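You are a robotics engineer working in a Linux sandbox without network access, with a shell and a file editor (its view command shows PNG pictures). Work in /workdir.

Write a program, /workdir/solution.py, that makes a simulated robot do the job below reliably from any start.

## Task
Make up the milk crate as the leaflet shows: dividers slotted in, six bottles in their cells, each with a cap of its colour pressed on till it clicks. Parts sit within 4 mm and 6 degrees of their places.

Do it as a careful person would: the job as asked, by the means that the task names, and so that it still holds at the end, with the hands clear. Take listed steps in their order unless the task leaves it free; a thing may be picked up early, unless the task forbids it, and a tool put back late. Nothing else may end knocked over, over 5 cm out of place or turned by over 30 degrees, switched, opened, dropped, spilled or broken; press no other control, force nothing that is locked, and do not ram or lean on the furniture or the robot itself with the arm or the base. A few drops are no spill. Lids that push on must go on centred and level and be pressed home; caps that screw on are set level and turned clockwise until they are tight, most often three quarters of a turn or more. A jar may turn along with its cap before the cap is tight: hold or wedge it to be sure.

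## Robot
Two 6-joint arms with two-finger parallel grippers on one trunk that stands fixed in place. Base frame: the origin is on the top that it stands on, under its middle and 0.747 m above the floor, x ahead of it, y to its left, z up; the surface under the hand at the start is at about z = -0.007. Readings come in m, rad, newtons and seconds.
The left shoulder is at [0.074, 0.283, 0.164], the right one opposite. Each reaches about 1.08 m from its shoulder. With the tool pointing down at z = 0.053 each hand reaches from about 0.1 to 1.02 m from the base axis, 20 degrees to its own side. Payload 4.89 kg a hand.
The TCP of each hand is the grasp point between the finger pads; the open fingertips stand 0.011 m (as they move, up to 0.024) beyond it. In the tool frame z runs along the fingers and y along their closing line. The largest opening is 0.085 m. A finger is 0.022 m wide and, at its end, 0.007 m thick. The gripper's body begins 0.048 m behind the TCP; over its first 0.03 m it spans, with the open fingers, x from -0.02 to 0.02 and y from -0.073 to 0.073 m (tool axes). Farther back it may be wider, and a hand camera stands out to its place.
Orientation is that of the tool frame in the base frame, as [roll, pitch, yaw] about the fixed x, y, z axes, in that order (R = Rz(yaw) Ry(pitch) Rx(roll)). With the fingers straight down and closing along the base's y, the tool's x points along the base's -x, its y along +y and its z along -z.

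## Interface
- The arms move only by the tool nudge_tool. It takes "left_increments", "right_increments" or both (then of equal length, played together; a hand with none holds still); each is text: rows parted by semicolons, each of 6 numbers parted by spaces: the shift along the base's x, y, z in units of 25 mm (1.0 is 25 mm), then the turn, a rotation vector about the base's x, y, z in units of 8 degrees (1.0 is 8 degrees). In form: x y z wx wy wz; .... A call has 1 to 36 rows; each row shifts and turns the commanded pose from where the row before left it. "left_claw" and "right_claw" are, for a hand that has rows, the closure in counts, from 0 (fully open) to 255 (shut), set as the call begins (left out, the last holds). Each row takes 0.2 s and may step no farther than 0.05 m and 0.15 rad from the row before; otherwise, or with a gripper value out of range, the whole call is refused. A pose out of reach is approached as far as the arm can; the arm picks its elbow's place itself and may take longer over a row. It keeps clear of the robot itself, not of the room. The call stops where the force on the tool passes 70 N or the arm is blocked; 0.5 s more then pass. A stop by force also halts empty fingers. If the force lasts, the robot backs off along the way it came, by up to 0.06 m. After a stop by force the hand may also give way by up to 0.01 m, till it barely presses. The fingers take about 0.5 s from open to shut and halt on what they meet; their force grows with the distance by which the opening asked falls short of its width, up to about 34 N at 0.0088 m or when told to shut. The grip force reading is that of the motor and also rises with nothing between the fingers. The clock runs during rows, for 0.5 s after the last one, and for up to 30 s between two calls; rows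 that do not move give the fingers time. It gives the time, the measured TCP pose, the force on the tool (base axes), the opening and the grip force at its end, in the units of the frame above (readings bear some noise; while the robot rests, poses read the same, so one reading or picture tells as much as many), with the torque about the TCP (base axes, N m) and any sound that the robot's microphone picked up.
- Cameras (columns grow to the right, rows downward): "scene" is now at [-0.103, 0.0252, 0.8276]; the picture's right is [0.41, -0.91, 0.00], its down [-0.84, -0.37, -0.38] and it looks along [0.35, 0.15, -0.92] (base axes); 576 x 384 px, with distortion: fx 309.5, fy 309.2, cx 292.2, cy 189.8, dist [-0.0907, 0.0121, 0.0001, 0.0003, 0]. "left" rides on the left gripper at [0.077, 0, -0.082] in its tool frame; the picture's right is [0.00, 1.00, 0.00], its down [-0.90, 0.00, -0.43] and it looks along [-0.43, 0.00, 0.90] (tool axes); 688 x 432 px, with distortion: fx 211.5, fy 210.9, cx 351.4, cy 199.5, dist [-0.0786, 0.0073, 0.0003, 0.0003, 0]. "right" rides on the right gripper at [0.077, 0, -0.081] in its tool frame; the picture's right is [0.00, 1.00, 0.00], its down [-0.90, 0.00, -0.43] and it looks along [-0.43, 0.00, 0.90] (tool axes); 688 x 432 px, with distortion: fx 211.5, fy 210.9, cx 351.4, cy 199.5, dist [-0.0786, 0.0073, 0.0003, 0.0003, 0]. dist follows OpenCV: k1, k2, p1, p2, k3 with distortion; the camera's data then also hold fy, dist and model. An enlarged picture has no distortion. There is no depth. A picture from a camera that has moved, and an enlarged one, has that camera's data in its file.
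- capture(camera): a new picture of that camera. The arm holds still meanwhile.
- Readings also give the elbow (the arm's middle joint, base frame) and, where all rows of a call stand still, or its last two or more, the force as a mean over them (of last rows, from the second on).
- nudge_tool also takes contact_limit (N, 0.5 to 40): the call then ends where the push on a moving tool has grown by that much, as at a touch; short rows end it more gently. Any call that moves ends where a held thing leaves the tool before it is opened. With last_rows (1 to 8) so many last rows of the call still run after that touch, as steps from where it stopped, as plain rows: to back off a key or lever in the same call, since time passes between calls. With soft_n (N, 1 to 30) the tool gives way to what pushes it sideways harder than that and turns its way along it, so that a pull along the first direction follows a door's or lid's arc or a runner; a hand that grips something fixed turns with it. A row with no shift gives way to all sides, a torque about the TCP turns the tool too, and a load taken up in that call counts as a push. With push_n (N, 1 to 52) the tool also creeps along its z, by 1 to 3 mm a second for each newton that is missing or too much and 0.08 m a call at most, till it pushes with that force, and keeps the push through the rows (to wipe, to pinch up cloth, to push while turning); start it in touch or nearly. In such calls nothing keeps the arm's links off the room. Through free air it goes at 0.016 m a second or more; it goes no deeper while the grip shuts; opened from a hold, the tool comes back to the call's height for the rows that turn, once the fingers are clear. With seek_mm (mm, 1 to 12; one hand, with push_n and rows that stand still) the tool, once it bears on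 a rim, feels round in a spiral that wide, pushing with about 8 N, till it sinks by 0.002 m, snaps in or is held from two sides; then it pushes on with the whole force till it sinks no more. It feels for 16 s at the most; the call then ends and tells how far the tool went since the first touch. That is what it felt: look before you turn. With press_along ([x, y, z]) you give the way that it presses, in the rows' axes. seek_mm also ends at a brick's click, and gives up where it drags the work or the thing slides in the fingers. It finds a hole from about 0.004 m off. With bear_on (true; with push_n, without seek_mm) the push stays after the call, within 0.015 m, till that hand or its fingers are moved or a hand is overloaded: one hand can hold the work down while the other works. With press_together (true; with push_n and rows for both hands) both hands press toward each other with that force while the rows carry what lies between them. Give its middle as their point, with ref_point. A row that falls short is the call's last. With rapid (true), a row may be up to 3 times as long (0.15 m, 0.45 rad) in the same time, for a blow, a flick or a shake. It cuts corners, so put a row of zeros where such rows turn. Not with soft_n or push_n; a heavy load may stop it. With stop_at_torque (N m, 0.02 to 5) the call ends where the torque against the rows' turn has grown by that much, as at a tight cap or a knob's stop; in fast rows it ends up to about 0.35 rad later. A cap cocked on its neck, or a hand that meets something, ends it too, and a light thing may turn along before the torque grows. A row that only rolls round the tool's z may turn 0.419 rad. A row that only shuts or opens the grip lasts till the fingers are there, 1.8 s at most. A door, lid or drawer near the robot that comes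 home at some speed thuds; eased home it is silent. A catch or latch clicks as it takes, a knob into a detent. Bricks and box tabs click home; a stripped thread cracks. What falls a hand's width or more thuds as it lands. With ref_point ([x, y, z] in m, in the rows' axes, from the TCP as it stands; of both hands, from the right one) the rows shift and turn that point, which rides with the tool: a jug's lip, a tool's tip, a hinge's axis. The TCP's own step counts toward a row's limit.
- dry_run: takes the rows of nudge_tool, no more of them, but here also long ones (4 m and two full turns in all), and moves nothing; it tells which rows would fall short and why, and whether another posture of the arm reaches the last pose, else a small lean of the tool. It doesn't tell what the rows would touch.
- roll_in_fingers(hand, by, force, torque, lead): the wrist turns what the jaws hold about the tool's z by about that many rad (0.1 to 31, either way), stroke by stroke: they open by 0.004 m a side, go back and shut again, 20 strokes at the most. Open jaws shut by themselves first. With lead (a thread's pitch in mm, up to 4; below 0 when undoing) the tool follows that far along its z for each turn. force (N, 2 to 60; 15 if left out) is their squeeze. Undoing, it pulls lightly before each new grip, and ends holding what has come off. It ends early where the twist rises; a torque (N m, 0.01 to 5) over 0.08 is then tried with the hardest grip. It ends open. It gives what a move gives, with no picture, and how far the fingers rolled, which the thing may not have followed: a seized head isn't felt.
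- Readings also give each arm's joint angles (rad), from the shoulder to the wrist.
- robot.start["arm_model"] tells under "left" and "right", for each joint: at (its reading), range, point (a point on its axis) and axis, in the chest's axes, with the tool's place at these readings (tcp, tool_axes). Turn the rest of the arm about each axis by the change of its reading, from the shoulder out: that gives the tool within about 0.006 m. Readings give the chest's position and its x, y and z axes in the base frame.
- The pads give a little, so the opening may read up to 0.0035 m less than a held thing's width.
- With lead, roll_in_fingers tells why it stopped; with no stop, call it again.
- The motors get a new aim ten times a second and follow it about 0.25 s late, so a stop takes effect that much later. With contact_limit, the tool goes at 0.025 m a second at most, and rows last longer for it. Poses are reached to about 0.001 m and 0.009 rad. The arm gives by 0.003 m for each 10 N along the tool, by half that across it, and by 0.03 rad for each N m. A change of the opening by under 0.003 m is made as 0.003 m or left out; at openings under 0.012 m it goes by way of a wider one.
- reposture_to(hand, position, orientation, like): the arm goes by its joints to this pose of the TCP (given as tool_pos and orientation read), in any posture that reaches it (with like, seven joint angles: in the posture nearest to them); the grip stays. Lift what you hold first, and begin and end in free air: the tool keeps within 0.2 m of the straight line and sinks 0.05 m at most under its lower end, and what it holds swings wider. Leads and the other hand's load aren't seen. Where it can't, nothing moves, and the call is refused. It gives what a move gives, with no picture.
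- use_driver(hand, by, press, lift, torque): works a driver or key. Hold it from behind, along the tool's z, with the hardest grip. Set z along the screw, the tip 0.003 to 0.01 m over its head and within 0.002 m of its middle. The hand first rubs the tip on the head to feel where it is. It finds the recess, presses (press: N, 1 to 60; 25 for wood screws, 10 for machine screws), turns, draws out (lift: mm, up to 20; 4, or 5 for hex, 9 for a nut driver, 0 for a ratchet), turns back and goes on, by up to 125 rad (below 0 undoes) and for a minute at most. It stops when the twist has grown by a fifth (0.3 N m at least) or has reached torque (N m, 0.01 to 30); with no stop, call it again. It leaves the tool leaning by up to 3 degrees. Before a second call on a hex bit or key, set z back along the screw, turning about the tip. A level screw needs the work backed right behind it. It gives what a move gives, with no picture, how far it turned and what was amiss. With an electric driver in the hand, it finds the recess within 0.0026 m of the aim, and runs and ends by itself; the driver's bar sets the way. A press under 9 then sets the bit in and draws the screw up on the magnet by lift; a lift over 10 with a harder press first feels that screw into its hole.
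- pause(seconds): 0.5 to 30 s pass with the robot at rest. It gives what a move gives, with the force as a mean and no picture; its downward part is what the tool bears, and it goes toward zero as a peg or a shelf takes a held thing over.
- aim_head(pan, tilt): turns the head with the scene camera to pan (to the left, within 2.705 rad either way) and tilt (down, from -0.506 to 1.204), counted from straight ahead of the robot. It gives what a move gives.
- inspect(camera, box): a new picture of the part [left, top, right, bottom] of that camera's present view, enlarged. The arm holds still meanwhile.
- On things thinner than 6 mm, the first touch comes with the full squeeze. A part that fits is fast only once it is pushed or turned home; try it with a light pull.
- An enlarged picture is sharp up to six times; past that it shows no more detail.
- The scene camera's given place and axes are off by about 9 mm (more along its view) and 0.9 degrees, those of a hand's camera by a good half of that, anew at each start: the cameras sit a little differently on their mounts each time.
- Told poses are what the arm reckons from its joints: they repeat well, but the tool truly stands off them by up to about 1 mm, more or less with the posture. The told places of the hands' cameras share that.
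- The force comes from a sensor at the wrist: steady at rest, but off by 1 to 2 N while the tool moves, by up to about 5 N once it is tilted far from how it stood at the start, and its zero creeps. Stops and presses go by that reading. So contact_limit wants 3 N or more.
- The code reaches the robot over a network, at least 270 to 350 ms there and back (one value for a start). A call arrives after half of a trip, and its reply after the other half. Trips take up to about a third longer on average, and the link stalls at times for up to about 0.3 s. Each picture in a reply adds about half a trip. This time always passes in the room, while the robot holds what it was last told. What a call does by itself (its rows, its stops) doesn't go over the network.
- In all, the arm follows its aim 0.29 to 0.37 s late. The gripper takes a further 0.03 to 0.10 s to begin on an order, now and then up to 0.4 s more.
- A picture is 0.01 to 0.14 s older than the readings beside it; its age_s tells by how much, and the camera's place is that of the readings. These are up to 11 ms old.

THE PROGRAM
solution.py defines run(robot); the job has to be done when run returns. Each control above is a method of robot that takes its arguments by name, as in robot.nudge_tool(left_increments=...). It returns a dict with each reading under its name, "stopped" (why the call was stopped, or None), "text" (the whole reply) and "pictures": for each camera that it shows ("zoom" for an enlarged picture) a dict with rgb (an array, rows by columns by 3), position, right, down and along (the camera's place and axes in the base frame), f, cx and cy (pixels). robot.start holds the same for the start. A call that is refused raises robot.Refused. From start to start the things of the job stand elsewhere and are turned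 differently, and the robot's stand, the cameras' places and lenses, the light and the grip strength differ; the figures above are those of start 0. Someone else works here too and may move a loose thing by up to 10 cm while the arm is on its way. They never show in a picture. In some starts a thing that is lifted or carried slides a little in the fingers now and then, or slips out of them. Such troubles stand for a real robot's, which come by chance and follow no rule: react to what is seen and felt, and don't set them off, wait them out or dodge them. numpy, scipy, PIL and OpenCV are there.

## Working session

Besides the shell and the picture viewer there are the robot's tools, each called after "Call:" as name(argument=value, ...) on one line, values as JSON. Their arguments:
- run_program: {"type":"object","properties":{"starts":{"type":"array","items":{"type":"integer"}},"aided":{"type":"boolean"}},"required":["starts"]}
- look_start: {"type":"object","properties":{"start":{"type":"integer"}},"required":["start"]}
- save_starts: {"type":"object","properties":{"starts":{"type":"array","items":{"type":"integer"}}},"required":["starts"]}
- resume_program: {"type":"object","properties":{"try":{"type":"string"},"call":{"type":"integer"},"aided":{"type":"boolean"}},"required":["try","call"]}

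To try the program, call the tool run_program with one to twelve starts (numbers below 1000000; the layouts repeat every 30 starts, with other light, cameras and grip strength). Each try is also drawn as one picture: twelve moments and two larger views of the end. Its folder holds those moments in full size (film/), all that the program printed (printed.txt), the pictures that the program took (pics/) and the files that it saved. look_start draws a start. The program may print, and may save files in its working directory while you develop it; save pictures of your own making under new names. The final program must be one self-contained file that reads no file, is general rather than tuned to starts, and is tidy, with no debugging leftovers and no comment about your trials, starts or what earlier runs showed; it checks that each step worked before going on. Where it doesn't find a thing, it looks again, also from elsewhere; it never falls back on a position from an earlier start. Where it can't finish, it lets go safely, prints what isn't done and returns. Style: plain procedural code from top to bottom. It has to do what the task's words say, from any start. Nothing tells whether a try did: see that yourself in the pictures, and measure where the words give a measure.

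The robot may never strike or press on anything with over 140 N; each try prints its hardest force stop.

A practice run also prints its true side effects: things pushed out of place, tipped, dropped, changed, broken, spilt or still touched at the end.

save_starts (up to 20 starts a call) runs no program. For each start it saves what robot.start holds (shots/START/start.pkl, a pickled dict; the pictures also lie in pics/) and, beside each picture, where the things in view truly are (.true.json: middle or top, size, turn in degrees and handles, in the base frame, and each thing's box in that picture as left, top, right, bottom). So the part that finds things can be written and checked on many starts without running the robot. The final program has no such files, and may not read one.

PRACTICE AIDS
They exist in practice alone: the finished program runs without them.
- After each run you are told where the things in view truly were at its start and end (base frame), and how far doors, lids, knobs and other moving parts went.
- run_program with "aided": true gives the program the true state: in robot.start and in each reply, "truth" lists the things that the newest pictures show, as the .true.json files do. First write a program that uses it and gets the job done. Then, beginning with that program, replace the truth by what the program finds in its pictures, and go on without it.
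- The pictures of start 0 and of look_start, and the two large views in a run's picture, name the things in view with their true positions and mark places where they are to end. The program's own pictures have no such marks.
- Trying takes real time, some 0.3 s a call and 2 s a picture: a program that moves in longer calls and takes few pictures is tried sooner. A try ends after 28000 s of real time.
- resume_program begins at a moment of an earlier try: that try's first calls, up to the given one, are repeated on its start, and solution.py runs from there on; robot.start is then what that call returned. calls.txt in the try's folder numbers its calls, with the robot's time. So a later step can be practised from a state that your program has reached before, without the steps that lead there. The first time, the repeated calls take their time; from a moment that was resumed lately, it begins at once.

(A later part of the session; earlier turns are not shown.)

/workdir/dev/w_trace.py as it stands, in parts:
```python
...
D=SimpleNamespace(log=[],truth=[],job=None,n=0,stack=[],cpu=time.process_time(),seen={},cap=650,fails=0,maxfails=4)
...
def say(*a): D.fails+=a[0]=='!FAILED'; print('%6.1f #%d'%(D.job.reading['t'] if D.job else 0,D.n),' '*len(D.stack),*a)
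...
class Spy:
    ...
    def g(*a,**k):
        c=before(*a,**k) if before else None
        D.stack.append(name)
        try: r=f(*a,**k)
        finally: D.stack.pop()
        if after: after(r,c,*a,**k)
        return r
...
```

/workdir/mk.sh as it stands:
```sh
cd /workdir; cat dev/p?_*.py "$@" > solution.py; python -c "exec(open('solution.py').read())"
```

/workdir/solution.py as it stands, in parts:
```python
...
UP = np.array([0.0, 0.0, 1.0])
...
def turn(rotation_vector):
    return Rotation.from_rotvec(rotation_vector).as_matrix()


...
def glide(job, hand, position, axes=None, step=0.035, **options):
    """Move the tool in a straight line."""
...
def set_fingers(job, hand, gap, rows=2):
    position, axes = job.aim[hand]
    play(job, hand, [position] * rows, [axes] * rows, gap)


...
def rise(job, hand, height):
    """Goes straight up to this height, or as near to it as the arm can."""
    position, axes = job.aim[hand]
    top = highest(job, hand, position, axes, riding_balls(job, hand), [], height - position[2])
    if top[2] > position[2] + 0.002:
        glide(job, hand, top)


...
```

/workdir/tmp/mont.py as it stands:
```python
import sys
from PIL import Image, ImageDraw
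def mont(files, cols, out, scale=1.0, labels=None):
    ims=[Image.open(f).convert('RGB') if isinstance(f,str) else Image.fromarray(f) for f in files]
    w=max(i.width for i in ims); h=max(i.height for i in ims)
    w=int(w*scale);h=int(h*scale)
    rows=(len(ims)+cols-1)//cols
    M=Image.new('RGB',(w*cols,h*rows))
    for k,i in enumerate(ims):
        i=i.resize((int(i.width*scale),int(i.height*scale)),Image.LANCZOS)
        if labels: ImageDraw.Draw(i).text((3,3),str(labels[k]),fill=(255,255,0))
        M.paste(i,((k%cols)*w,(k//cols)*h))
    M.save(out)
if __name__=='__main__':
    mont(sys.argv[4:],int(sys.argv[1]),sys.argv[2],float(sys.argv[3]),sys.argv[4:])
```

```bash
cd /workdir && cat dev/w_trace.py; echo ------; cat dev/x11.py; echo ------; cat dev/x10.py; echo -----; cat tmp/resume.py; echo -----; cat dev/f_grip.py; echo ----; cat tmp/ed.py; echo ----; cat tmp/bang.sh; echo ---; cat dev/f_steps.py
```

```text
# ======================= DEV WRAPPER (not part of the solution)
import pickle,time,copy,traceback
np.set_printoptions(precision=4,suppress=True,linewidth=200)
D=SimpleNamespace(log=[],truth=[],job=None,n=0,stack=[],cpu=time.process_time(),seen={},cap=650,fails=0,maxfails=4)
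def truth_things(truth):
    T=[]
    for t in truth:
        k=[k for k in ('cap','bottle','crate','long divider','short divider','rack') if k in t['name']]
        if not k: continue
        n=t['name']; col='green' if 'semi' in n or 'green' in n else 'blue' if 'whole' in n or 'blue' in n else 'red' if k[0] in('cap','bottle') else 'wood'
        o=new_thing(k[0],np.array(t['centre'])-t['size'][2]/2*UP,turn(np.radians(t['yaw'])*UP),col); o.tilt=t['tilt']; o.centre=np.array(t['centre']); o.h=t['size'][2]/2; T.append(o)
    return T
def say(*a): D.fails+=a[0]=='!FAILED'; print('%6.1f #%d'%(D.job.reading['t'] if D.job else 0,D.n),' '*len(D.stack),*a)
def err(t,frame=LEVEL):
    c=[o for o in truth_things(D.truth) if o.kind==t.kind and o.colour==t.colour]
    if not c: return '?'
    o=min(c,key=lambda o:np.linalg.norm(o.centre-in_base(t,o.h*UP))); e=(in_base(t,o.h*UP)-o.centre)@frame*1000
    y=np.degrees((yaw_of(t.axes@o.axes.T)+np.pi/2)%np.pi-np.pi/2)
    return 'err %.1f %.1f %.1f'%tuple(e)+(' yaw %.1f'%y if t.colour=='wood' else '')+(' tilt %d'%o.tilt if o.tilt else '')
class Spy:
    def __init__(s,r): s.r=r; s.start=r.start; s.Refused=r.Refused
    def __getattr__(s,name):
        def call(**k):
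            if D.n>D.cap or D.fails>D.maxfails: raise RuntimeError('cap')
            r=getattr(s.r,name)(**k); D.n+=1
            if name=='capture' or name=='inspect' and 0: D.truth=r.get('truth',[])
            if r.get('stopped') and 'as much as was asked' not in r['stopped']: say('!STOP',r['stopped'])
            if 'out of reach' in r['text']: say('!REACH')
            if r.get('heard') and r['heard']!='snap': say('!HEARD',r['heard'])
            return r
        return call
def wrap(name,before=None,after=None):
    f=globals()[name]
    def g(*a,**k):
        c=before(*a,**k) if before else None
        D.stack.append(name)
        try: r=f(*a,**k)
        finally: D.stack.pop()
        if after: after(r,c,*a,**k)
        return r
    globals()[name]=g
def state(job): return pickle.dumps({k:v for k,v in vars(job).items() if k not in('robot','reading','outlines')}|{'reading':{k:v for k,v in job.reading.items() if k!='pictures'}})
def _v(r,c,job,cam,pic):
    D.job=job; D.log.append(dict(pic,rgb=None,camera=cam,n=D.n,k=sum('camera' in v for v in D.log),stack=list(D.stack),truth=D.truth,state=state(job)))
wrap('new_view',None,_v)
def _score(r,c,*a,**k): D.score=r[0]
wrap('refine',None,_score)
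nm=lambda t:'%s %s'%(t.colour,t.kind) if t.colour!='wood' else t.kind
wrap('survey',lambda job:setattr(D,'job',job),lambda r,c,job:say('survey done, table %.4f cpu %.0f'%(job.table,time.process_time()-D.cpu)))
wrap('search',lambda job,*a:say('!SEARCH' if 'survey' not in D.stack or job.calibrated else 'search',[m for e in STOCK for m in missing(job,*e)] if job.things else ''))
wrap('take_stock',lambda job,*a:len(job.things),lambda r,c,job,v,l:say('stock',len(v),r,[m for e in STOCK for m in missing(job,*e)],[(nm(t),middle_of(t).round(3).tolist(),'' if is_upright(t) else 'lying') for t in job.things[c:] if c>1 or not is_upright(t)]))
wrap('calibrate',None,lambda r,c,job,v,crate,h:say('calibrate' if r else '!calibrate',v[0].camera,len(v),r,err(crate)))
wrap('find_again',lambda job,v,t,l:middle_of(t),lambda r,c,job,v,t,l:r and say('!MOVED',nm(t),c.round(3),middle_of(t).round(3),'' if is_upright(t) else 'lying',err(t)))
wrap('measure',lambda job,v,t:t.position,lambda r,c,job,v,t:say('measure' if r else '!measure',D.stack[-1],nm(t),'%.2f'%D.score,'by %.1f'%(1000*np.linalg.norm(t.position-c)),err(t,tool_pose(job,v[0].camera)[1]) if v[0].camera!='scene' else ''))
wrap('measure_hold',lambda job,v,g:(g.hold.position,g.hold.axes),lambda r,c,job,v,g:say('hold',g.thing.kind,'%.2f'%D.score,'by',((g.hold.position-c[0])*1000).round(1),'%.1f'%np.degrees(turn_between(c[1],g.hold.axes)[1]),err(held_thing(job,g.hand),tool_pose(job,g.hand)[1])))
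def _t(job,g,p): D.log.append(dict(n=D.n,state=state(job),stack=['transfer'])); say('---',nm(g.thing),g.hand,'cost %.1f'%g.hold.cost,'!MAKESHIFT %.3f'%g.hold.width if g.hold.makeshift else '',g.thing.position.round(3),'->',p.position.round(3),'' if p.home else 'ASIDE','cpu %.0f'%(time.process_time()-D.cpu))
wrap('transfer',_t)
wrap('feel',None,lambda r,c,job,h,p,s,*a:r and say('touch',D.stack[-1][:5],'%.1f'%(1000*(job.aim[h][0][2]-D.seat[2]) if D.stack[-1]=='lower' else r*1000)))
wrap('lower',lambda job,h,s:setattr(D,'seat',s)); wrap('square_up')
wrap('sight')
wrap('find_board',None,lambda r,c,job,v,b,reach:say('!BOARD',r,len(v),middle_of(b).round(3),round(np.degrees(np.arccos(b.axes[2,2]))),err(b)))
wrap('trace_board')
for _n in ('pinch','hand_over','sits_well','take','put','lower','press_home','advance'): wrap(_n,None,lambda r,c,job,*a,_n=_n:r or say('!FAILED',_n,[round(finger_gap(job,h),4) for h in HANDS]))
wrap('close_in'); wrap('calibrate_hand'); wrap('let_go',lambda *a:say('!LETGO'))
def _p(r,c,job,h,P,A,gap=None,**k):
    if 'push_n' in k: say('push',k['push_n'],job.heard,'top %.1f'%(1000*(tool_pose(job,h)[0][2]-tip_length(PRESS_GAP)-job.table)))
    elif D.stack and D.stack[-1]=='lower' and len(P)==1 and job.reading[h+'_force'][2]>1.5: say('tq %.2f'%(np.cross(UP,job.reading[h+'_torque'])@A[-1][:,0]))
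wrap('play',None,_p)
_run=run
def run(robot):
    try: _run(Spy(robot))
    except RuntimeError: say('!CAPPED')
    except Exception: print('!EXC',traceback.format_exc(-2))
    say('end cpu %.0f'%(time.process_time()-D.cpu))
    pickle.dump(D.log,open('log.pkl','wb'))
    print('\n'*3000)
------
# drop experiment: drop a divider over the rack, take views round it
def views_round(job,c,tag):
    n=0; spot=new_thing('crate',c-0.0*UP); spot2=new_thing('crate',c,turn(np.pi/2*UP))
    for yaw,tilt in ((0,-.45),(1.57,-.1),(3.14,.45),(3.14,-.3),(4.7,-.3),(2.3,-.3),(4,-.3)):
        A=tool_axes(yaw,tilt); p=c+.03*UP-0.30*(A@[-.43,0,.9])-A@[.077,0,-.082]
        for h in ('right','left'):
            if travel(job,h,p,A,FULL_GAP):
                v=look(job,h); look_closely(job,v,[spot,spot2]); n+=1; break
    say('!VIEWS',tag,n,[t for t in D.truth if 'div' in t['name'] and (t['tilt'] or 1)])
def make_up(job):
    survey(job); rng=np.random.default_rng(int(abs(job.table)*1e7)); rack=known(job,'rack')
    if rng.random()<.6: advance(job,steps_left(job)[0])
    place=steps_left(job)[0][0]
    g,place=choose_grip(job,[(t,place) for t in job.things if t.kind==place.kind])
    g.lifted=g.position+rng.uniform(.07,.16)*UP
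    take(job,g); h=g.hand; A=job.aim[h][1]
    glide(job,h,job.aim[h][0]+rng.choice([-1,1])*rng.uniform(.002,.008)*A[:,1],A@turn(rng.normal(0,.03,3)))
    set_fingers(job,h,.02); job.held[h]=None; rise(job,h,.25)
    views_round(job,rack.position,'drop')
------
def _run(robot):
    job=resumed(robot); crate=known(job,'crate'); c=in_base(crate,[-.032,0,.07]); rack=known(job,'rack')
    n=0
    for yaw in np.arange(0,6.28,.4):
        A=tool_axes(yaw,-0.45)
        cam=c-0.30*(A@[-.43,0,.9]); p=cam-A@[.077,0,-.082]
        q=inverse('left',p,A)
        if not within_limits(q) or arms_apart('left',*arm_balls('left',q,riding_balls(job,'left'))[:2],joints_of(job,'right')).min()<0.04: continue
        route=find_route(job,'left',joints_of(job,'left'),q,riding_balls(job,'left'),solids_of(job.things),joints_of(job,'right'))
        if route is None or room_left('left',[q],riding_balls(job,'left'),solids_of(job.things),0)[0].min()<0.02 or room_left('left',[q],riding_balls(job,'left'),[],0)[1].min()<0: continue
        follow(job,'left',route); v=look(job,'left'); look_closely(job,v,c+np.array(list(itertools.product((-.03,.03),repeat=3))))
        say(yaw,[(t['name'],t['centre'],t['yaw'],t['tilt']) for t in D.truth if 'div' in t['name'] or 'crate' in t['name']])
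        n+=1
        if n>3: break
-----
# usage: python tmp/resume.py try call -> writes tmp/state.py holding the last logged state at or before that call
import sys,pickle,base64,zlib
log=pickle.load(open('/workdir/runs/%s/log.pkl'%sys.argv[1],'rb')); v=[v for v in log if v['n']<=int(sys.argv[2])][-1]
open('/workdir/tmp/state.py','w').write('''
import base64,zlib
def resumed(robot):
    job=SimpleNamespace(**pickle.loads(zlib.decompress(base64.b64decode(%r))),outlines=outlines(),robot=robot)
    job.reading=robot.start if 'left_tool_pos' in robot.start else job.reading; D.job=job; D.n=%s; note_rack(job)
    if %s: job.aim={h:tool_pose(job,h) for h in HANDS}
    return job
'''%(base64.b64encode(zlib.compress(v['state'])),sys.argv[2],v['n']!=int(sys.argv[2])))
print('state of call',v['n'],v['stack'])
-----
# fault injection: grip off along the tool's x / z and pitched
_ci=close_in
D.rng=None
def close_in(job,g):
    p=_ci(job,g)
    if D.rng is None: D.rng=np.random.default_rng(int(abs(job.table)*1e7))
    if p is None or not is_upright(g.thing): return p
    A=job.aim[g.hand][1]; B=g.thing.kind in BOARDS
    dx=D.rng.choice([-1,1])*D.rng.uniform(.002,.005 if B else .004); dz=D.rng.uniform(0,.004 if B else .002); dp=D.rng.uniform(-.045,.045)*(g.thing.kind!='bottle')
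    say('!INJECT',round(dx*1000,1),round(dz*1000,1),round(np.degrees(dp),1))
    glide(job,g.hand,job.aim[g.hand][0]+dx*A[:,0],A@turn([0,dp,0]))
    return p+dx*A[:,0]+dz*UP
----
import glob
def sub(f,a,b):
    f=glob.glob('/workdir/dev/%s_*.py'%f)[0] if '/' not in f else f
    s=open(f).read(); assert s.count(a)==1,(f,s.count(a),a); open(f,'w').write(s.replace(a,b))
----
# usage: sh tmp/bang.sh RUN : troubles of each start
for d in runs/$1_start*; do echo == $d; grep '!\|Not done\|made up\|ASIDE' $d/printed.txt | grep -v 'left the tool' | sed 's/  */ /g' | cut -c1-${2:-110} | head -${3:-14}; done
---
_sl=steps_left
def steps_left(job): return [s for s in _sl(job) if s[0].kind in BOARDS]
D.cap=250
```

```bash
cd /workdir && cat tmp/dv.py; ls runs | tail -30; cat tmp/a9.py; df -h /workdir | tail -1
```

```text
import json,cv2,numpy as np,glob,pickle,os,sys
from PIL import Image
np.set_printoptions(precision=4,suppress=True,linewidth=200)
def load(f):
    j=json.load(open(f.replace('.png','.json'))); p={k:(np.array(v) if isinstance(v,list) else v) for k,v in j.items()}
    p['rgb']=np.array(Image.open(f).convert('RGB')); return p
def proj0(pic,P):
    d=np.array(P)-pic['position']; z=d@pic['along']; x=d@pic['right']/z; y=d@pic['down']/z
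    k=pic.get('dist',np.zeros(5)); r2=x*x+y*y; g=1+k[0]*r2+k[1]*r2*r2
    return np.stack([pic['f']*x*g+pic['cx'],pic.get('fy',pic['f'])*y*g+pic['cy']],-1)
def plane_img(pic,o,ax,ay,w,h,res,grid=0.05):
    U,V=np.meshgrid(np.arange(w)*res,np.arange(h)*res)
    P=np.array(o)+U[...,None]*np.array(ax)+V[...,None]*np.array(ay)
    im=cv2.remap(pic['rgb'],proj0(pic,P).astype(np.float32),None,cv2.INTER_LINEAR)
    if grid:
        n=int(round(grid/res)); im[::n,::3]=(255,255,0); im[::3,::n]=(255,255,0)
    return im
def save(im,f='tmp/m1.png'): Image.fromarray(im).save(f)
def load_survey(d):
    log,truth=pickle.load(open(d+'/survey.pkl','rb'))
    for v in log: v['rgb']=cv2.imdecode(v['rgb'],1)
    return log,truth
sys.path.insert(0,'/workdir/tmp')
from mont import mont
def load_log(d):
    log=pickle.load(open(d+'/log.pkl','rb'))
    for v in log: v['rgb']=cv2.imdecode(v['rgb'],1)
    return log
def parts(*n):
    for k in n: exec(open(glob.glob(f'/workdir/dev/p{k}_*.py')[0]).read(),globals())
SURVEYS=[d for d in sorted(glob.glob('/workdir/runs/00[89]_start*')+glob.glob('/workdir/runs/010_start*'),key=lambda d:int(d.split('start')[1])) if os.path.exists(d+'/survey.pkl')]
def new_job():
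    return SimpleNamespace(table=-0.005,things=[],gains={},mounts={c:np.zeros(6) for c in ('scene','left','right')})
def pad(im): return cv2.copyMakeBorder(im,0,432-im.shape[0],0,688-im.shape[1],0)
def truth_things(truth):
    T=[]
    for t in truth:
        k=[k for k in ('cap','bottle','crate','long divider','short divider','rack') if k in t['name']]
        if not k: continue
        n=t['name']; col='green' if 'semi' in n or 'green' in n else 'blue' if 'whole' in n or 'blue' in n else 'red' if k[0] in('cap','bottle') else 'wood'
        R=turn(np.radians(t['yaw'])*UP); p=np.array(t['centre'])-t['size'][2]/2*UP
        if t['tilt']>45:
            R=R@turn([-np.pi/2,0,0]); p=np.array(t['centre'])-R[:,2]*t['size'][2]/2
        o=new_thing(k[0],p,R,col); o.tilt=t['tilt']; o.centre=np.array(t['centre'])
        if not any(x.kind==o.kind and np.linalg.norm(x.centre-o.centre)<0.01 for x in T): T.append(o)
    return T
def fieldpic(job,v):
    f=lambda n:field(job,v,n)[...,None]
    return np.clip(f('wood')*[200,160,0]+f('red')*[255,0,0]+f('green')*[0,255,0]+f('blue')*[0,80,255]+f('paper')*[150,150,150],0,255).astype(np.uint8)
def draw(job,v,im,edges,p,R,col=(255,0,255)):
    e=(camera_pose(job,v)[0]-p)@R; on=np.sum((e-edges[:,:3])*edges[:,6:9],1)*np.sum((e-edges[:,:3])*edges[:,9:12],1)<0
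    for x in edges[on]:
        u=project(job,v,p+np.array([x[:3]-x[3:6]*0.3,x[:3]+x[3:6]*0.3])@R.T)
        cv2.line(im,*[tuple(int(round(a*16)) for a in w) for w in u],col,1,cv2.LINE_AA,4)
    return im
def fitpad(im):
    s=min(431.9/im.shape[0],687.9/im.shape[1])
    return pad(im if im.shape[:2]==(432,688) else cv2.resize(im,(int(im.shape[1]*s),int(im.shape[0]*s)),interpolation=cv2.INTER_AREA))
def mounts_for(d):
    n=d.split('start')[1]; f=[s for s in SURVEYS if s.endswith('start'+n)]
    return pickle.load(open(f[0]+'/mounts.pkl','rb')) if f else None
NEW=sorted(glob.glob('/workdir/runs/022_start*'),key=lambda d:int(d.split('start')[1]))
def mounts_for(d):
    n=d.split('start')[1]; f=[s for s in NEW+SURVEYS if s.endswith('start'+n)]
    return pickle.load(open(f[0]+'/mounts.pkl','rb')) if f else None
def mkview(job,v):
    job.aim=dict(v['tool']); job.reading={h+'_finger_gap':v['gap'][h] for h in v['gap']}
    return new_view(job,v['camera'],v)
def allparts(): parts(*'0123456789a')
def new_job():
    return SimpleNamespace(table=-0.005,things=[],gains={},mounts={c:np.zeros(6) for c in ('scene','left','right')},held=dict.fromkeys(HANDS),outlines=outlines(),calibrated=list(HANDS))
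def trace(d): return pickle.load(open(d+'/log.pkl','rb'))
def restore(d,v):
    job=SimpleNamespace(**pickle.loads(v['state']),outlines=outlines())
    if known(job,'rack'): note_rack(job)
    if 'camera' not in v: return job,None
    f=picfile(d,v)
    return job,new_view(job,v['camera'],dict(v,rgb=np.array(Image.open(f).convert('RGB'))))
def callmap(d): return [0]+[int(l.split()[0]) for l in open(d+'/calls.txt') if l.split()[-1] in('nudge_tool','capture','inspect','aim_head','pause')]
def picfile(d,v): return glob.glob('%s/pics/%03d_*.png'%(d,callmap(d)[v['n']]))[0]
def picfile(d,v): return [f for f in sorted(glob.glob(d+'/pics/*.png')) if not os.path.basename(f).startswith('000')][v['k']]
def at(run,s,n):
    d='/workdir/runs/%03d_start%d'%(run,s); v=[v for v in trace(d) if 'camera' in v and v['n']==n][0]
    job,view=restore(d,v); return job,view,v
def big(view,k=2):
    v=SimpleNamespace(**vars(view)); v.focal=view.focal*k; v.middle=view.middle*k+(k-1)/2; return v,cv2.resize(view.rgb,None,fx=k,fy=k,interpolation=cv2.INTER_CUBIC)
def grid(ims,cols):
    ims=list(ims)+[0*ims[0]]*(-len(ims)%cols); save(np.vstack([np.hstack(ims[i:i+cols]) for i in range(0,len(ims),cols)]))
025_start158
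026_start156
026_start157
026_start158
027_start180
027_start181
027_start182
027_start183
027_start184
027_start185
027_start186
027_start189
027_start190
027_start191
027_start192
027_start195
028_start182
028_start184
028_start186
028_start187
028_start191
028_start195
029_start188
029_start193
029_start194
029_start196
029_start197
029_start199
029_start200
029_start201
import sys,time; sys.path.insert(0,'tmp')
import dv; dv.allparts(); from dv import *
for d in sorted(glob.glob('runs/029_start*')):
    V=[v for v in trace(d) if 'camera' in v and not v['stack']]
    R=[restore(d,v) for v in V[0::2]]; job=R[-1][0]; views=[r[1] for r in R]
    kind=missing(job,'wood',[k for k,_ in RACK_SEATS])[0]; t0=time.time()
    b=new_thing(kind,known(job,'rack').position,ON_ITS_SIDE); job.things.append(b)
    ok=find_board(job,views,b,.15); t1=time.time()
    G=grips_on(job,b); c=choose_grip(job,[(b,steps_left(job)[0][0])])
    print(d[-3:],ok,len(G),'%.0f %.0f s'%(t1-t0,time.time()-t1),end=' ')
    if c: g=c[0]; print(g.hand,g.hold.makeshift,g.hold.width,g.hold.position,'%.1f %.1f'%(g.hold.cost,g.cost),g.axes[:,2],g.hold.makeshift and len(meetings(job,g,inverse(g.hand,g.lifted,g.axes))))
    else: print(None)
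/dev/vda        252G  6.8G   75G   9% /
```

```bash
cd /workdir && cat > dev/f_drop.py <<'EOF'
# fault injection: open the fingers once during a lift (D.drops: kinds to drop, each once)
_take=take
D.rng=None; D.maxfails=8
def take(job,g):
    if D.rng is None:
        D.rng=np.random.default_rng(int(abs(job.table)*1e7)); D.drops=D.choose(D.rng)
    if g.thing.kind not in D.drops: return _take(job,g)
    top=g.lifted; g.lifted=g.position+D.rng.uniform(.07,.16)*UP
    r=_take(job,g)
    if r:
        D.drops.remove(g.thing.kind); h=g.hand; A=job.aim[h][1]; say('!DROP',g.thing.kind)
        glide(job,h,job.aim[h][0]+D.rng.choice([-1,1])*D.rng.uniform(.002,.008)*A[:,1],A@turn(D.rng.normal(0,.03,3)))
        set_fingers(job,h,g.hold.width+.016); set_fingers(job,h,0.0); rise(job,h,top[2])
    return r
D.choose=lambda rng:['short divider' if rng.random()<.6 else 'long divider']
EOF
sh mk.sh dev/w_trace.py dev/f_steps.py dev/f_drop.py; echo 'D.cap=330' >> solution.py
```

```text
(no output)
```

Call:
run_program(starts=[182,188,193,194,196,197,199,200], aided=true)

```text
start 182: the program ran to its end; ended at 596 s after 278 calls; force stops 0; side effects: none; picture: runs/030_start182/film.png
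truly, at the start (base frame, m): milk crate middle [0.256, -0.138, 0.032], turned -52.0 degrees; long divider middle [0.529, -0.305, 0.044], turned -94.0 degrees; short divider middle [0.44, -0.299, 0.044], turned -94.0 degrees; short divider middle [0.484, -0.302, 0.044], turned -94.0 degrees; whole milk bottle middle [-0.059, 0.251, 0.072], turned -131.0 degrees; whole milk bottle middle [0.102, -0.172, 0.072], turned -162.0 degrees; semi-skimmed milk bottle middle [0.213, 0.22, 0.072], turned 127.0 degrees; semi-skimmed milk bottle middle [0.057, 0.105, 0.072], turned -144.0 degrees; skimmed milk bottle middle [-0.088, -0.046, 0.072], turned 60.0 degrees; skimmed milk bottle middle [0.247, 0.112, 0.072], turned -117.0 degrees; green bottle cap middle [0.404, -0.099, 0.006], turned 45.0 degrees; green bottle cap middle [0.393, -0.46, 0.006], turned 30.0 degrees; red bottle cap middle [0.372, -0.007, 0.006], turned 67.0 degrees; red bottle cap middle [0.314, -0.35, 0.006], turned 129.0 degrees; leaflet middle [0.607, 0.453, 0.131], turned 125.0 degrees; leaflet middle [0.533, 0.037, 0.131], turned -54.0 degrees
truly, at the end (base frame, m): milk crate middle [0.257, -0.137, 0.032], turned -52.0 degrees; long divider middle [0.257, -0.138, 0.044], turned -52.0 degrees; short divider middle [0.324, -0.361, 0.001], turned -85.0 degrees; short divider middle [0.276, -0.163, 0.044], turned -142.0 degrees; whole milk bottle middle [0.34, 0.301, 0.072], turned -58.0 degrees; whole milk bottle middle [0.102, -0.172, 0.072], turned -162.0 degrees; semi-skimmed milk bottle middle [0.213, 0.22, 0.072], turned 127.0 degrees; semi-skimmed milk bottle middle [0.057, 0.105, 0.072], turned -144.0 degrees; skimmed milk bottle middle [-0.088, -0.046, 0.072], turned 60.0 degrees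; skimmed milk bottle middle [0.247, 0.112, 0.072], turned -117.0 degrees; blue bottle cap middle [0.146, -0.313, 0.006], turned 132.0 degrees; blue bottle cap middle [0.222, -0.389, 0.006], turned -156.0 degrees; green bottle cap middle [0.404, -0.099, 0.006], turned 45.0 degrees; green bottle cap middle [0.393, -0.46, 0.006], turned 30.0 degrees; red bottle cap middle [0.372, -0.007, 0.006], turned 67.0 degrees; red bottle cap middle [0.257, -0.326, 0.006], turned 178.0 degrees

start 188: the program ran to its end; ended at 637 s after 282 calls; force stops 0; side effects: dairy long is still touched; dairy short1 is still touched; picture: runs/030_start188/film.png
truly, at the start (base frame, m): milk crate middle [0.327, -0.049, 0.033], turned -66.0 degrees; long divider middle [0.506, -0.232, 0.045], turned -69.0 degrees; short divider middle [0.422, -0.264, 0.045], turned -69.0 degrees; short divider middle [0.464, -0.248, 0.045], turned -69.0 degrees; whole milk bottle middle [0.218, 0.305, 0.073], turned -7.0 degrees; whole milk bottle middle [0.141, -0.099, 0.073], turned 53.0 degrees; semi-skimmed milk bottle middle [0.379, 0.161, 0.073], turned -13.0 degrees; semi-skimmed milk bottle middle [0.243, 0.14, 0.073], turned 169.0 degrees; skimmed milk bottle middle [0.162, 0.31, 0.073], turned -83.0 degrees; skimmed milk bottle middle [0.043, 0.14, 0.073], turned -108.0 degrees; blue bottle cap middle [0.636, -0.299, 0.007], turned 171.0 degrees; blue bottle cap middle [0.283, -0.285, 0.007], turned -1.0 degrees; green bottle cap middle [0.398, -0.398, 0.007], turned -173.0 degrees; green bottle cap middle [0.334, -0.447, 0.007], turned 122.0 degrees; red bottle cap middle [0.479, -0.015, 0.007], turned -119.0 degrees; red bottle cap middle [0.195, -0.315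, 0.007], turned 83.0 degrees
truly, at the end (base frame, m): milk crate middle [0.326, -0.05, 0.033], turned -67.0 degrees; long divider middle [0.326, -0.05, 0.045], turned -67.0 degrees; short divider middle [0.423, -0.264, 0.045], turned -69.0 degrees; short divider middle [0.338, -0.08, 0.056], turned 23.0 degrees; whole milk bottle middle [0.14, 0.079, 0.073], turned 23.0 degrees; whole milk bottle middle [0.141, -0.099, 0.073], turned 53.0 degrees; semi-skimmed milk bottle middle [0.379, 0.161, 0.073], turned -13.0 degrees; semi-skimmed milk bottle middle [0.243, 0.14, 0.073], turned 169.0 degrees; skimmed milk bottle middle [0.381, 0.3, 0.073], turned -73.0 degrees; skimmed milk bottle middle [0.043, 0.14, 0.073], turned -108.0 degrees; blue bottle cap middle [0.636, -0.299, 0.007], turned 171.0 degrees; blue bottle cap middle [0.283, -0.285, 0.007], turned -1.0 degrees; green bottle cap middle [0.398, -0.398, 0.007], turned -173.0 degrees; green bottle cap middle [0.334, -0.447, 0.007], turned 122.0 degrees; red bottle cap middle [0.479, -0.015, 0.007], turned -119.0 degrees; red bottle cap middle [0.195, -0.315, 0.007], turned 83.0 degrees

start 193: the program ran to its end; ended at 534 s after 256 calls; force stops 0; side effects: none; picture: runs/030_start193/film.png
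truly, at the start (base frame, m): milk crate middle [0.368, -0.003, 0.03], turned 28.0 degrees; long divider middle [0.503, -0.199, 0.042], turned -72.0 degrees; short divider middle [0.418, -0.227, 0.042], turned -72.0 degrees; short divider middle [0.461, -0.213, 0.042], turned -72.0 degrees; whole milk bottle middle [-0.007, 0.189, 0.07], turned -155.0 degrees; whole milk bottle middle [0.184, -0.072, 0.07], turned -98.0 degrees; semi-skimmed milk bottle middle [0.198, 0.31, 0.07], turned 115.0 degrees; semi-skimmed milk bottle middle [0.457, 0.316, 0.07], turned 30.0 degrees; skimmed milk bottle middle [0.258, 0.186, 0.07], turned 155.0 degrees; skimmed milk bottle middle [0.362, 0.169, 0.07], turned -28.0 degrees; blue bottle cap middle [0.079, -0.222, 0.004], turned 69.0 degrees; blue bottle cap middle [0.313, -0.28, 0.004], turned -55.0 degrees; green bottle cap middle [0.237, -0.212, 0.004], turned 74.0 degrees; red bottle cap middle [0.187, 0.121, 0.004], turned 163.0 degrees; red bottle cap middle [0.482, -0.379, 0.004], turned -18.0 degrees; leaflet middle [0.627, 0.034, 0.13], turned -76.0 degrees
truly, at the end (base frame, m): milk crate middle [0.368, -0.003, 0.03], turned 28.0 degrees; long divider middle [0.498, -0.202, 0.023], turned -72.0 degrees; short divider middle [0.418, -0.227, 0.042], turned -72.0 degrees; short divider middle [0.458, -0.214, 0.042], turned -72.0 degrees; whole milk bottle middle [0.141, 0.04, 0.07], turned -138.0 degrees; whole milk bottle middle [0.184, -0.072, 0.07], turned -98.0 degrees; semi-skimmed milk bottle middle [0.319, 0.301, 0.07], turned 59.0 degrees; semi-skimmed milk bottle middle [0.457, 0.316, 0.07], turned 30.0 degrees; skimmed milk bottle middle [0.258, 0.186, 0.07], turned 155.0 degrees; skimmed milk bottle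 middle [0.362, 0.169, 0.07], turned -28.0 degrees; blue bottle cap middle [0.079, -0.222, 0.004], turned 69.0 degrees; blue bottle cap middle [0.313, -0.28, 0.004], turned -55.0 degrees; green bottle cap middle [0.237, -0.212, 0.004], turned 74.0 degrees; green bottle cap middle [0.169, -0.38, 0.004], turned 119.0 degrees; red bottle cap middle [0.187, 0.121, 0.004], turned 163.0 degrees; red bottle cap middle [0.482, -0.379, 0.004], turned -18.0 degrees

start 194: the program ran to its end; ended at 654 s after 296 calls; force stops 0; side effects: none; picture: runs/030_start194/film.png
truly, at the start (base frame, m): milk crate middle [0.327, 0.053, 0.026], turned -100.0 degrees; long divider middle [0.411, -0.205, 0.038], turned -119.0 degrees; short divider middle [0.332, -0.162, 0.038], turned -119.0 degrees; short divider middle [0.372, -0.184, 0.038], turned -119.0 degrees; whole milk bottle middle [0.156, 0.276, 0.066], turned 129.0 degrees; whole milk bottle middle [0.579, 0.308, 0.066], turned 112.0 degrees; semi-skimmed milk bottle middle [0.243, 0.354, 0.066], turned 10.0 degrees; semi-skimmed milk bottle middle [0.439, 0.499, 0.066], turned -43.0 degrees; skimmed milk bottle middle [0.304, 0.494, 0.066], turned 138.0 degrees; skimmed milk bottle middle [0.417, 0.273, 0.066], turned 127.0 degrees; blue bottle cap middle [0.418, -0.349, 0.0], turned -43.0 degrees; blue bottle cap middle [0.437, -0.011, 0.0], turned -157.0 degrees; green bottle cap middle [0.162, -0.22, 0.0], turned 63.0 degrees; green bottle cap middle [0.163, -0.301, 0.0], turned 2.0 degrees; red bottle cap middle [0.18, 0.1, 0.0], turned -48.0 degrees; red bottle cap middle [0.235, -0.088, 0.0], turned -174.0 degrees
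truly, at the end (base frame, m): milk crate middle [0.327, 0.054, 0.026], turned -100.0 degrees; long divider middle [0.327, 0.054, 0.038], turned -100.0 degrees; short divider middle [0.313, -0.118, 0.01], turned -137.0 degrees; short divider middle [0.321, 0.023, 0.038], turned -10.0 degrees; whole milk bottle middle [0.162, 0.0, 0.066], turned 83.0 degrees; whole milk bottle middle [0.579, 0.308, 0.066], turned 112.0 degrees; semi-skimmed milk bottle middle [0.141, -0.12, 0.066], turned -38.0 degrees; semi-skimmed milk bottle middle [0.439, 0.499, 0.066], turned -43.0 degrees; skimmed milk bottle middle [0.304, 0.494, 0.066], turned 138.0 degrees; skimmed milk bottle middle [0.417, 0.273, 0.066], turned 127.0 degrees; blue bottle cap middle [0.418, -0.349, 0.0], turned -43.0 degrees; blue bottle cap middle [0.437, -0.011, 0.0], turned -157.0 degrees; green bottle cap middle [0.162, -0.22, 0.0], turned 63.0 degrees; green bottle cap middle [0.163, -0.301, 0.0], turned 2.0 degrees; red bottle cap middle [0.18, 0.1, 0.0], turned -48.0 degrees; red bottle cap middle [0.235, -0.088, 0.0], turned -174.0 degrees

start 196: the program ran to its end; ended at 624 s after 253 calls; force stops 0; side effects: none; picture: runs/030_start196/film.png
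truly, at the start (base frame, m): milk crate middle [0.324, -0.145, 0.031], turned -173.0 degrees; long divider middle [0.431, -0.332, 0.043], turned -83.0 degrees; short divider middle [0.342, -0.343, 0.043], turned -83.0 degrees; short divider middle [0.386, -0.337, 0.043], turned -83.0 degrees; whole milk bottle middle [0.35, 0.005, 0.071], turned -69.0 degrees; whole milk bottle middle [0.218, 0.337, 0.071], turned 87.0 degrees; semi-skimmed milk bottle middle [0.248, 0.149, 0.071], turned -92.0 degrees; semi-skimmed milk bottle middle [0.354, 0.164, 0.071], turned 161.0 degrees; skimmed milk bottle middle [0.032, 0.154, 0.071], turned 101.0 degrees; skimmed milk bottle middle [0.224, 0.045, 0.071], turned 84.0 degrees; blue bottle cap middle [0.085, -0.089, 0.005], turned 51.0 degrees; blue bottle cap middle [0.223, -0.295, 0.005], turned -13.0 degrees; green bottle cap middle [0.371, -0.471, 0.005], turned 30.0 degrees; green bottle cap middle [0.075, -0.305, 0.005], turned 63.0 degrees; red bottle cap middle [0.269, -0.399, 0.005], turned -6.0 degrees; red bottle cap middle [0.086, -0.195, 0.005], turned 13.0 degrees
truly, at the end (base frame, m): milk crate middle [0.324, -0.145, 0.031], turned -173.0 degrees; long divider middle [0.324, -0.146, 0.043], turned 7.0 degrees; short divider middle [0.336, -0.343, 0.043], turned -81.0 degrees; short divider middle [0.347, -0.338, 0.043], turned -81.0 degrees; whole milk bottle middle [0.35, 0.005, 0.071], turned -69.0 degrees; whole milk bottle middle [0.218, 0.337, 0.071], turned 87.0 degrees; semi-skimmed milk bottle middle [0.248, 0.149, 0.071], turned -92.0 degrees; semi-skimmed milk bottle middle [0.354, 0.164, 0.071], turned 161.0 degrees; skimmed milk bottle middle [0.032, 0.154, 0.071], turned 101.0 degrees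; skimmed milk bottle middle [0.224, 0.045, 0.071], turned 84.0 degrees; blue bottle cap middle [0.085, -0.089, 0.005], turned 51.0 degrees; blue bottle cap middle [0.223, -0.295, 0.005], turned -13.0 degrees; green bottle cap middle [0.371, -0.471, 0.005], turned 30.0 degrees; green bottle cap middle [0.075, -0.305, 0.005], turned 63.0 degrees; red bottle cap middle [0.269, -0.399, 0.005], turned -6.0 degrees; red bottle cap middle [0.086, -0.195, 0.005], turned 13.0 degrees

start 197: the program ran to its end; ended at 395 s after 188 calls; force stops 0; side effects: none; picture: runs/030_start197/film.png
truly, at the start (base frame, m): milk crate middle [0.322, 0.034, 0.03], turned -93.0 degrees; long divider middle [0.453, -0.21, 0.042], turned -97.0 degrees; short divider middle [0.363, -0.199, 0.042], turned -97.0 degrees; short divider middle [0.408, -0.205, 0.042], turned -97.0 degrees; whole milk bottle middle [0.534, 0.222, 0.07], turned -171.0 degrees; whole milk bottle middle [0.132, 0.209, 0.07], turned -24.0 degrees; semi-skimmed milk bottle middle [0.473, 0.388, 0.07], turned 141.0 degrees; semi-skimmed milk bottle middle [0.28, 0.283, 0.07], turned 83.0 degrees; skimmed milk bottle middle [0.219, 0.507, 0.07], turned -153.0 degrees; skimmed milk bottle middle [0.403, 0.189, 0.07], turned -160.0 degrees; blue bottle cap middle [0.445, 0.051, 0.004], turned 51.0 degrees; blue bottle cap middle [0.217, -0.213, 0.004], turned 43.0 degrees; green bottle cap middle [0.137, -0.04, 0.004], turned -83.0 degrees; green bottle cap middle [0.304, -0.332, 0.004], turned 156.0 degrees; red bottle cap middle [0.163, 0.085, 0.004], turned 31.0 degrees; red bottle cap middle [0.296, -0.132, 0.004], turned -46.0 degrees
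truly, at the end (base frame, m): milk crate middle [0.321, 0.034, 0.03], turned -94.0 degrees; long divider middle [0.321, 0.034, 0.042], turned -94.0 degrees; short divider middle [0.318, 0.001, 0.042], turned -3.0 degrees; short divider middle [0.323, 0.066, 0.042], turned -4.0 degrees; whole milk bottle middle [0.534, 0.222, 0.07], turned -171.0 degrees; whole milk bottle middle [0.132, 0.209, 0.07], turned -24.0 degrees; semi-skimmed milk bottle middle [0.473, 0.388, 0.07], turned 141.0 degrees; semi-skimmed milk bottle middle [0.28, 0.283, 0.07], turned 83.0 degrees; skimmed milk bottle middle [0.219, 0.507, 0.07], turned -153.0 degrees; skimmed milk bottle middle [0.403, 0.189, 0.07], turned -160.0 degrees; blue bottle cap middle [0.445, 0.051, 0.004], turned 51.0 degrees; blue bottle cap middle [0.217, -0.213, 0.004], turned 43.0 degrees; green bottle cap middle [0.137, -0.04, 0.004], turned -83.0 degrees; green bottle cap middle [0.304, -0.332, 0.004], turned 156.0 degrees; red bottle cap middle [0.163, 0.085, 0.004], turned 31.0 degrees; red bottle cap middle [0.296, -0.132, 0.004], turned -46.0 degrees

start 199: the program ran to its end; ended at 502 s after 232 calls; force stops 0; side effects: none; picture: runs/030_start199/film.png
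truly, at the start (base frame, m): milk crate middle [0.285, -0.018, 0.029], turned -99.0 degrees; long divider middle [0.411, -0.228, 0.041], turned -90.0 degrees; short divider middle [0.321, -0.229, 0.041], turned -90.0 degrees; short divider middle [0.366, -0.228, 0.041], turned -90.0 degrees; whole milk bottle middle [0.378, 0.325, 0.069], turned -54.0 degrees; whole milk bottle middle [0.157, 0.06, 0.069], turned 146.0 degrees; semi-skimmed milk bottle middle [0.23, 0.223, 0.069], turned 30.0 degrees; semi-skimmed milk bottle middle [0.392, 0.451, 0.069], turned -80.0 degrees; skimmed milk bottle middle [0.331, 0.187, 0.069], turned 18.0 degrees; skimmed milk bottle middle [0.209, 0.392, 0.069], turned -88.0 degrees; blue bottle cap middle [0.406, 0.034, 0.003], turned 174.0 degrees; blue bottle cap middle [0.121, -0.033, 0.003], turned -6.0 degrees; green bottle cap middle [0.277, -0.444, 0.003], turned -144.0 degrees; green bottle cap middle [0.395, -0.393, 0.003], turned -6.0 degrees; red bottle cap middle [0.161, -0.212, 0.003], turned -144.0 degrees; red bottle cap middle [0.247, -0.291, 0.003], turned -124.0 degrees
truly, at the end (base frame, m): milk crate middle [0.285, -0.018, 0.029], turned -99.0 degrees; long divider middle [0.388, -0.229, 0.047], turned -90.0 degrees; short divider middle [0.32, -0.228, 0.041], turned -90.0 degrees; short divider middle [0.363, -0.228, 0.041], turned -90.0 degrees; whole milk bottle middle [0.378, 0.325, 0.069], turned -54.0 degrees; whole milk bottle middle [0.157, 0.06, 0.069], turned 146.0 degrees; semi-skimmed milk bottle middle [0.23, 0.223, 0.069], turned 30.0 degrees; semi-skimmed milk bottle middle [0.392, 0.451, 0.069], turned -80.0 degrees; skimmed milk bottle middle [0.331, 0.187, 0.069], turned 18.0 degrees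; skimmed milk bottle middle [0.482, 0.22, 0.069], turned -70.0 degrees; blue bottle cap middle [0.406, 0.034, 0.003], turned 174.0 degrees; blue bottle cap middle [0.121, -0.033, 0.003], turned -6.0 degrees; green bottle cap middle [0.277, -0.444, 0.003], turned -144.0 degrees; green bottle cap middle [0.395, -0.393, 0.003], turned -6.0 degrees; red bottle cap middle [0.161, -0.212, 0.003], turned -144.0 degrees; red bottle cap middle [0.247, -0.291, 0.003], turned -124.0 degrees

start 200: the program ran to its end; ended at 529 s after 236 calls; force stops 0; side effects: none; picture: runs/030_start200/film.png
truly, at the start (base frame, m): milk crate middle [0.297, 0.033, 0.023], turned -2.0 degrees; long divider middle [0.395, -0.235, 0.035], turned -91.0 degrees; short divider middle [0.305, -0.234, 0.035], turned -91.0 degrees; short divider middle [0.35, -0.235, 0.035], turned -91.0 degrees; whole milk bottle middle [0.239, 0.226, 0.063], turned -30.0 degrees; whole milk bottle middle [0.265, 0.325, 0.063], turned 95.0 degrees; semi-skimmed milk bottle middle [0.142, 0.197, 0.063], turned -48.0 degrees; semi-skimmed milk bottle middle [0.392, 0.392, 0.063], turned -106.0 degrees; skimmed milk bottle middle [0.53, 0.257, 0.063], turned 41.0 degrees; skimmed milk bottle middle [0.432, 0.168, 0.063], turned -127.0 degrees; blue bottle cap middle [0.215, -0.083, -0.003], turned 54.0 degrees; blue bottle cap middle [0.212, -0.195, -0.003], turned -81.0 degrees; green bottle cap middle [0.504, -0.403, -0.003], turned 175.0 degrees; green bottle cap middle [0.402, -0.402, -0.003], turned 144.0 degrees; red bottle cap middle [0.447, -0.061, -0.003], turned 151.0 degrees; red bottle cap middle [0.333, -0.101, -0.003], turned 38.0 degrees
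truly, at the end (base frame, m): milk crate middle [0.297, 0.033, 0.023], turned -2.0 degrees; long divider middle [0.398, -0.232, 0.035], turned -91.0 degrees; short divider middle [0.306, -0.234, 0.035], turned -91.0 degrees; short divider middle [0.351, -0.235, 0.035], turned -91.0 degrees; whole milk bottle middle [0.239, 0.226, 0.063], turned -30.0 degrees; whole milk bottle middle [0.361, 0.26, 0.063], turned 124.0 degrees; semi-skimmed milk bottle middle [0.46, 0.02, 0.063], turned -28.0 degrees; semi-skimmed milk bottle middle [0.392, 0.392, 0.063], turned -106.0 degrees; skimmed milk bottle middle [0.53, 0.257, 0.063], turned 41.0 degrees; skimmed milk bottle middle [0.432, 0.168, 0.063], turned -127.0 degrees; blue bottle cap middle [0.215, -0.083, -0.003], turned 54.0 degrees; blue bottle cap middle [0.212, -0.195, -0.003], turned -81.0 degrees; green bottle cap middle [0.504, -0.403, -0.003], turned 175.0 degrees; green bottle cap middle [0.402, -0.402, -0.003], turned 144.0 degrees; red bottle cap middle [0.447, -0.061, -0.003], turned 151.0 degrees; red bottle cap middle [0.333, -0.101, -0.003], turned 38.0 degrees
```

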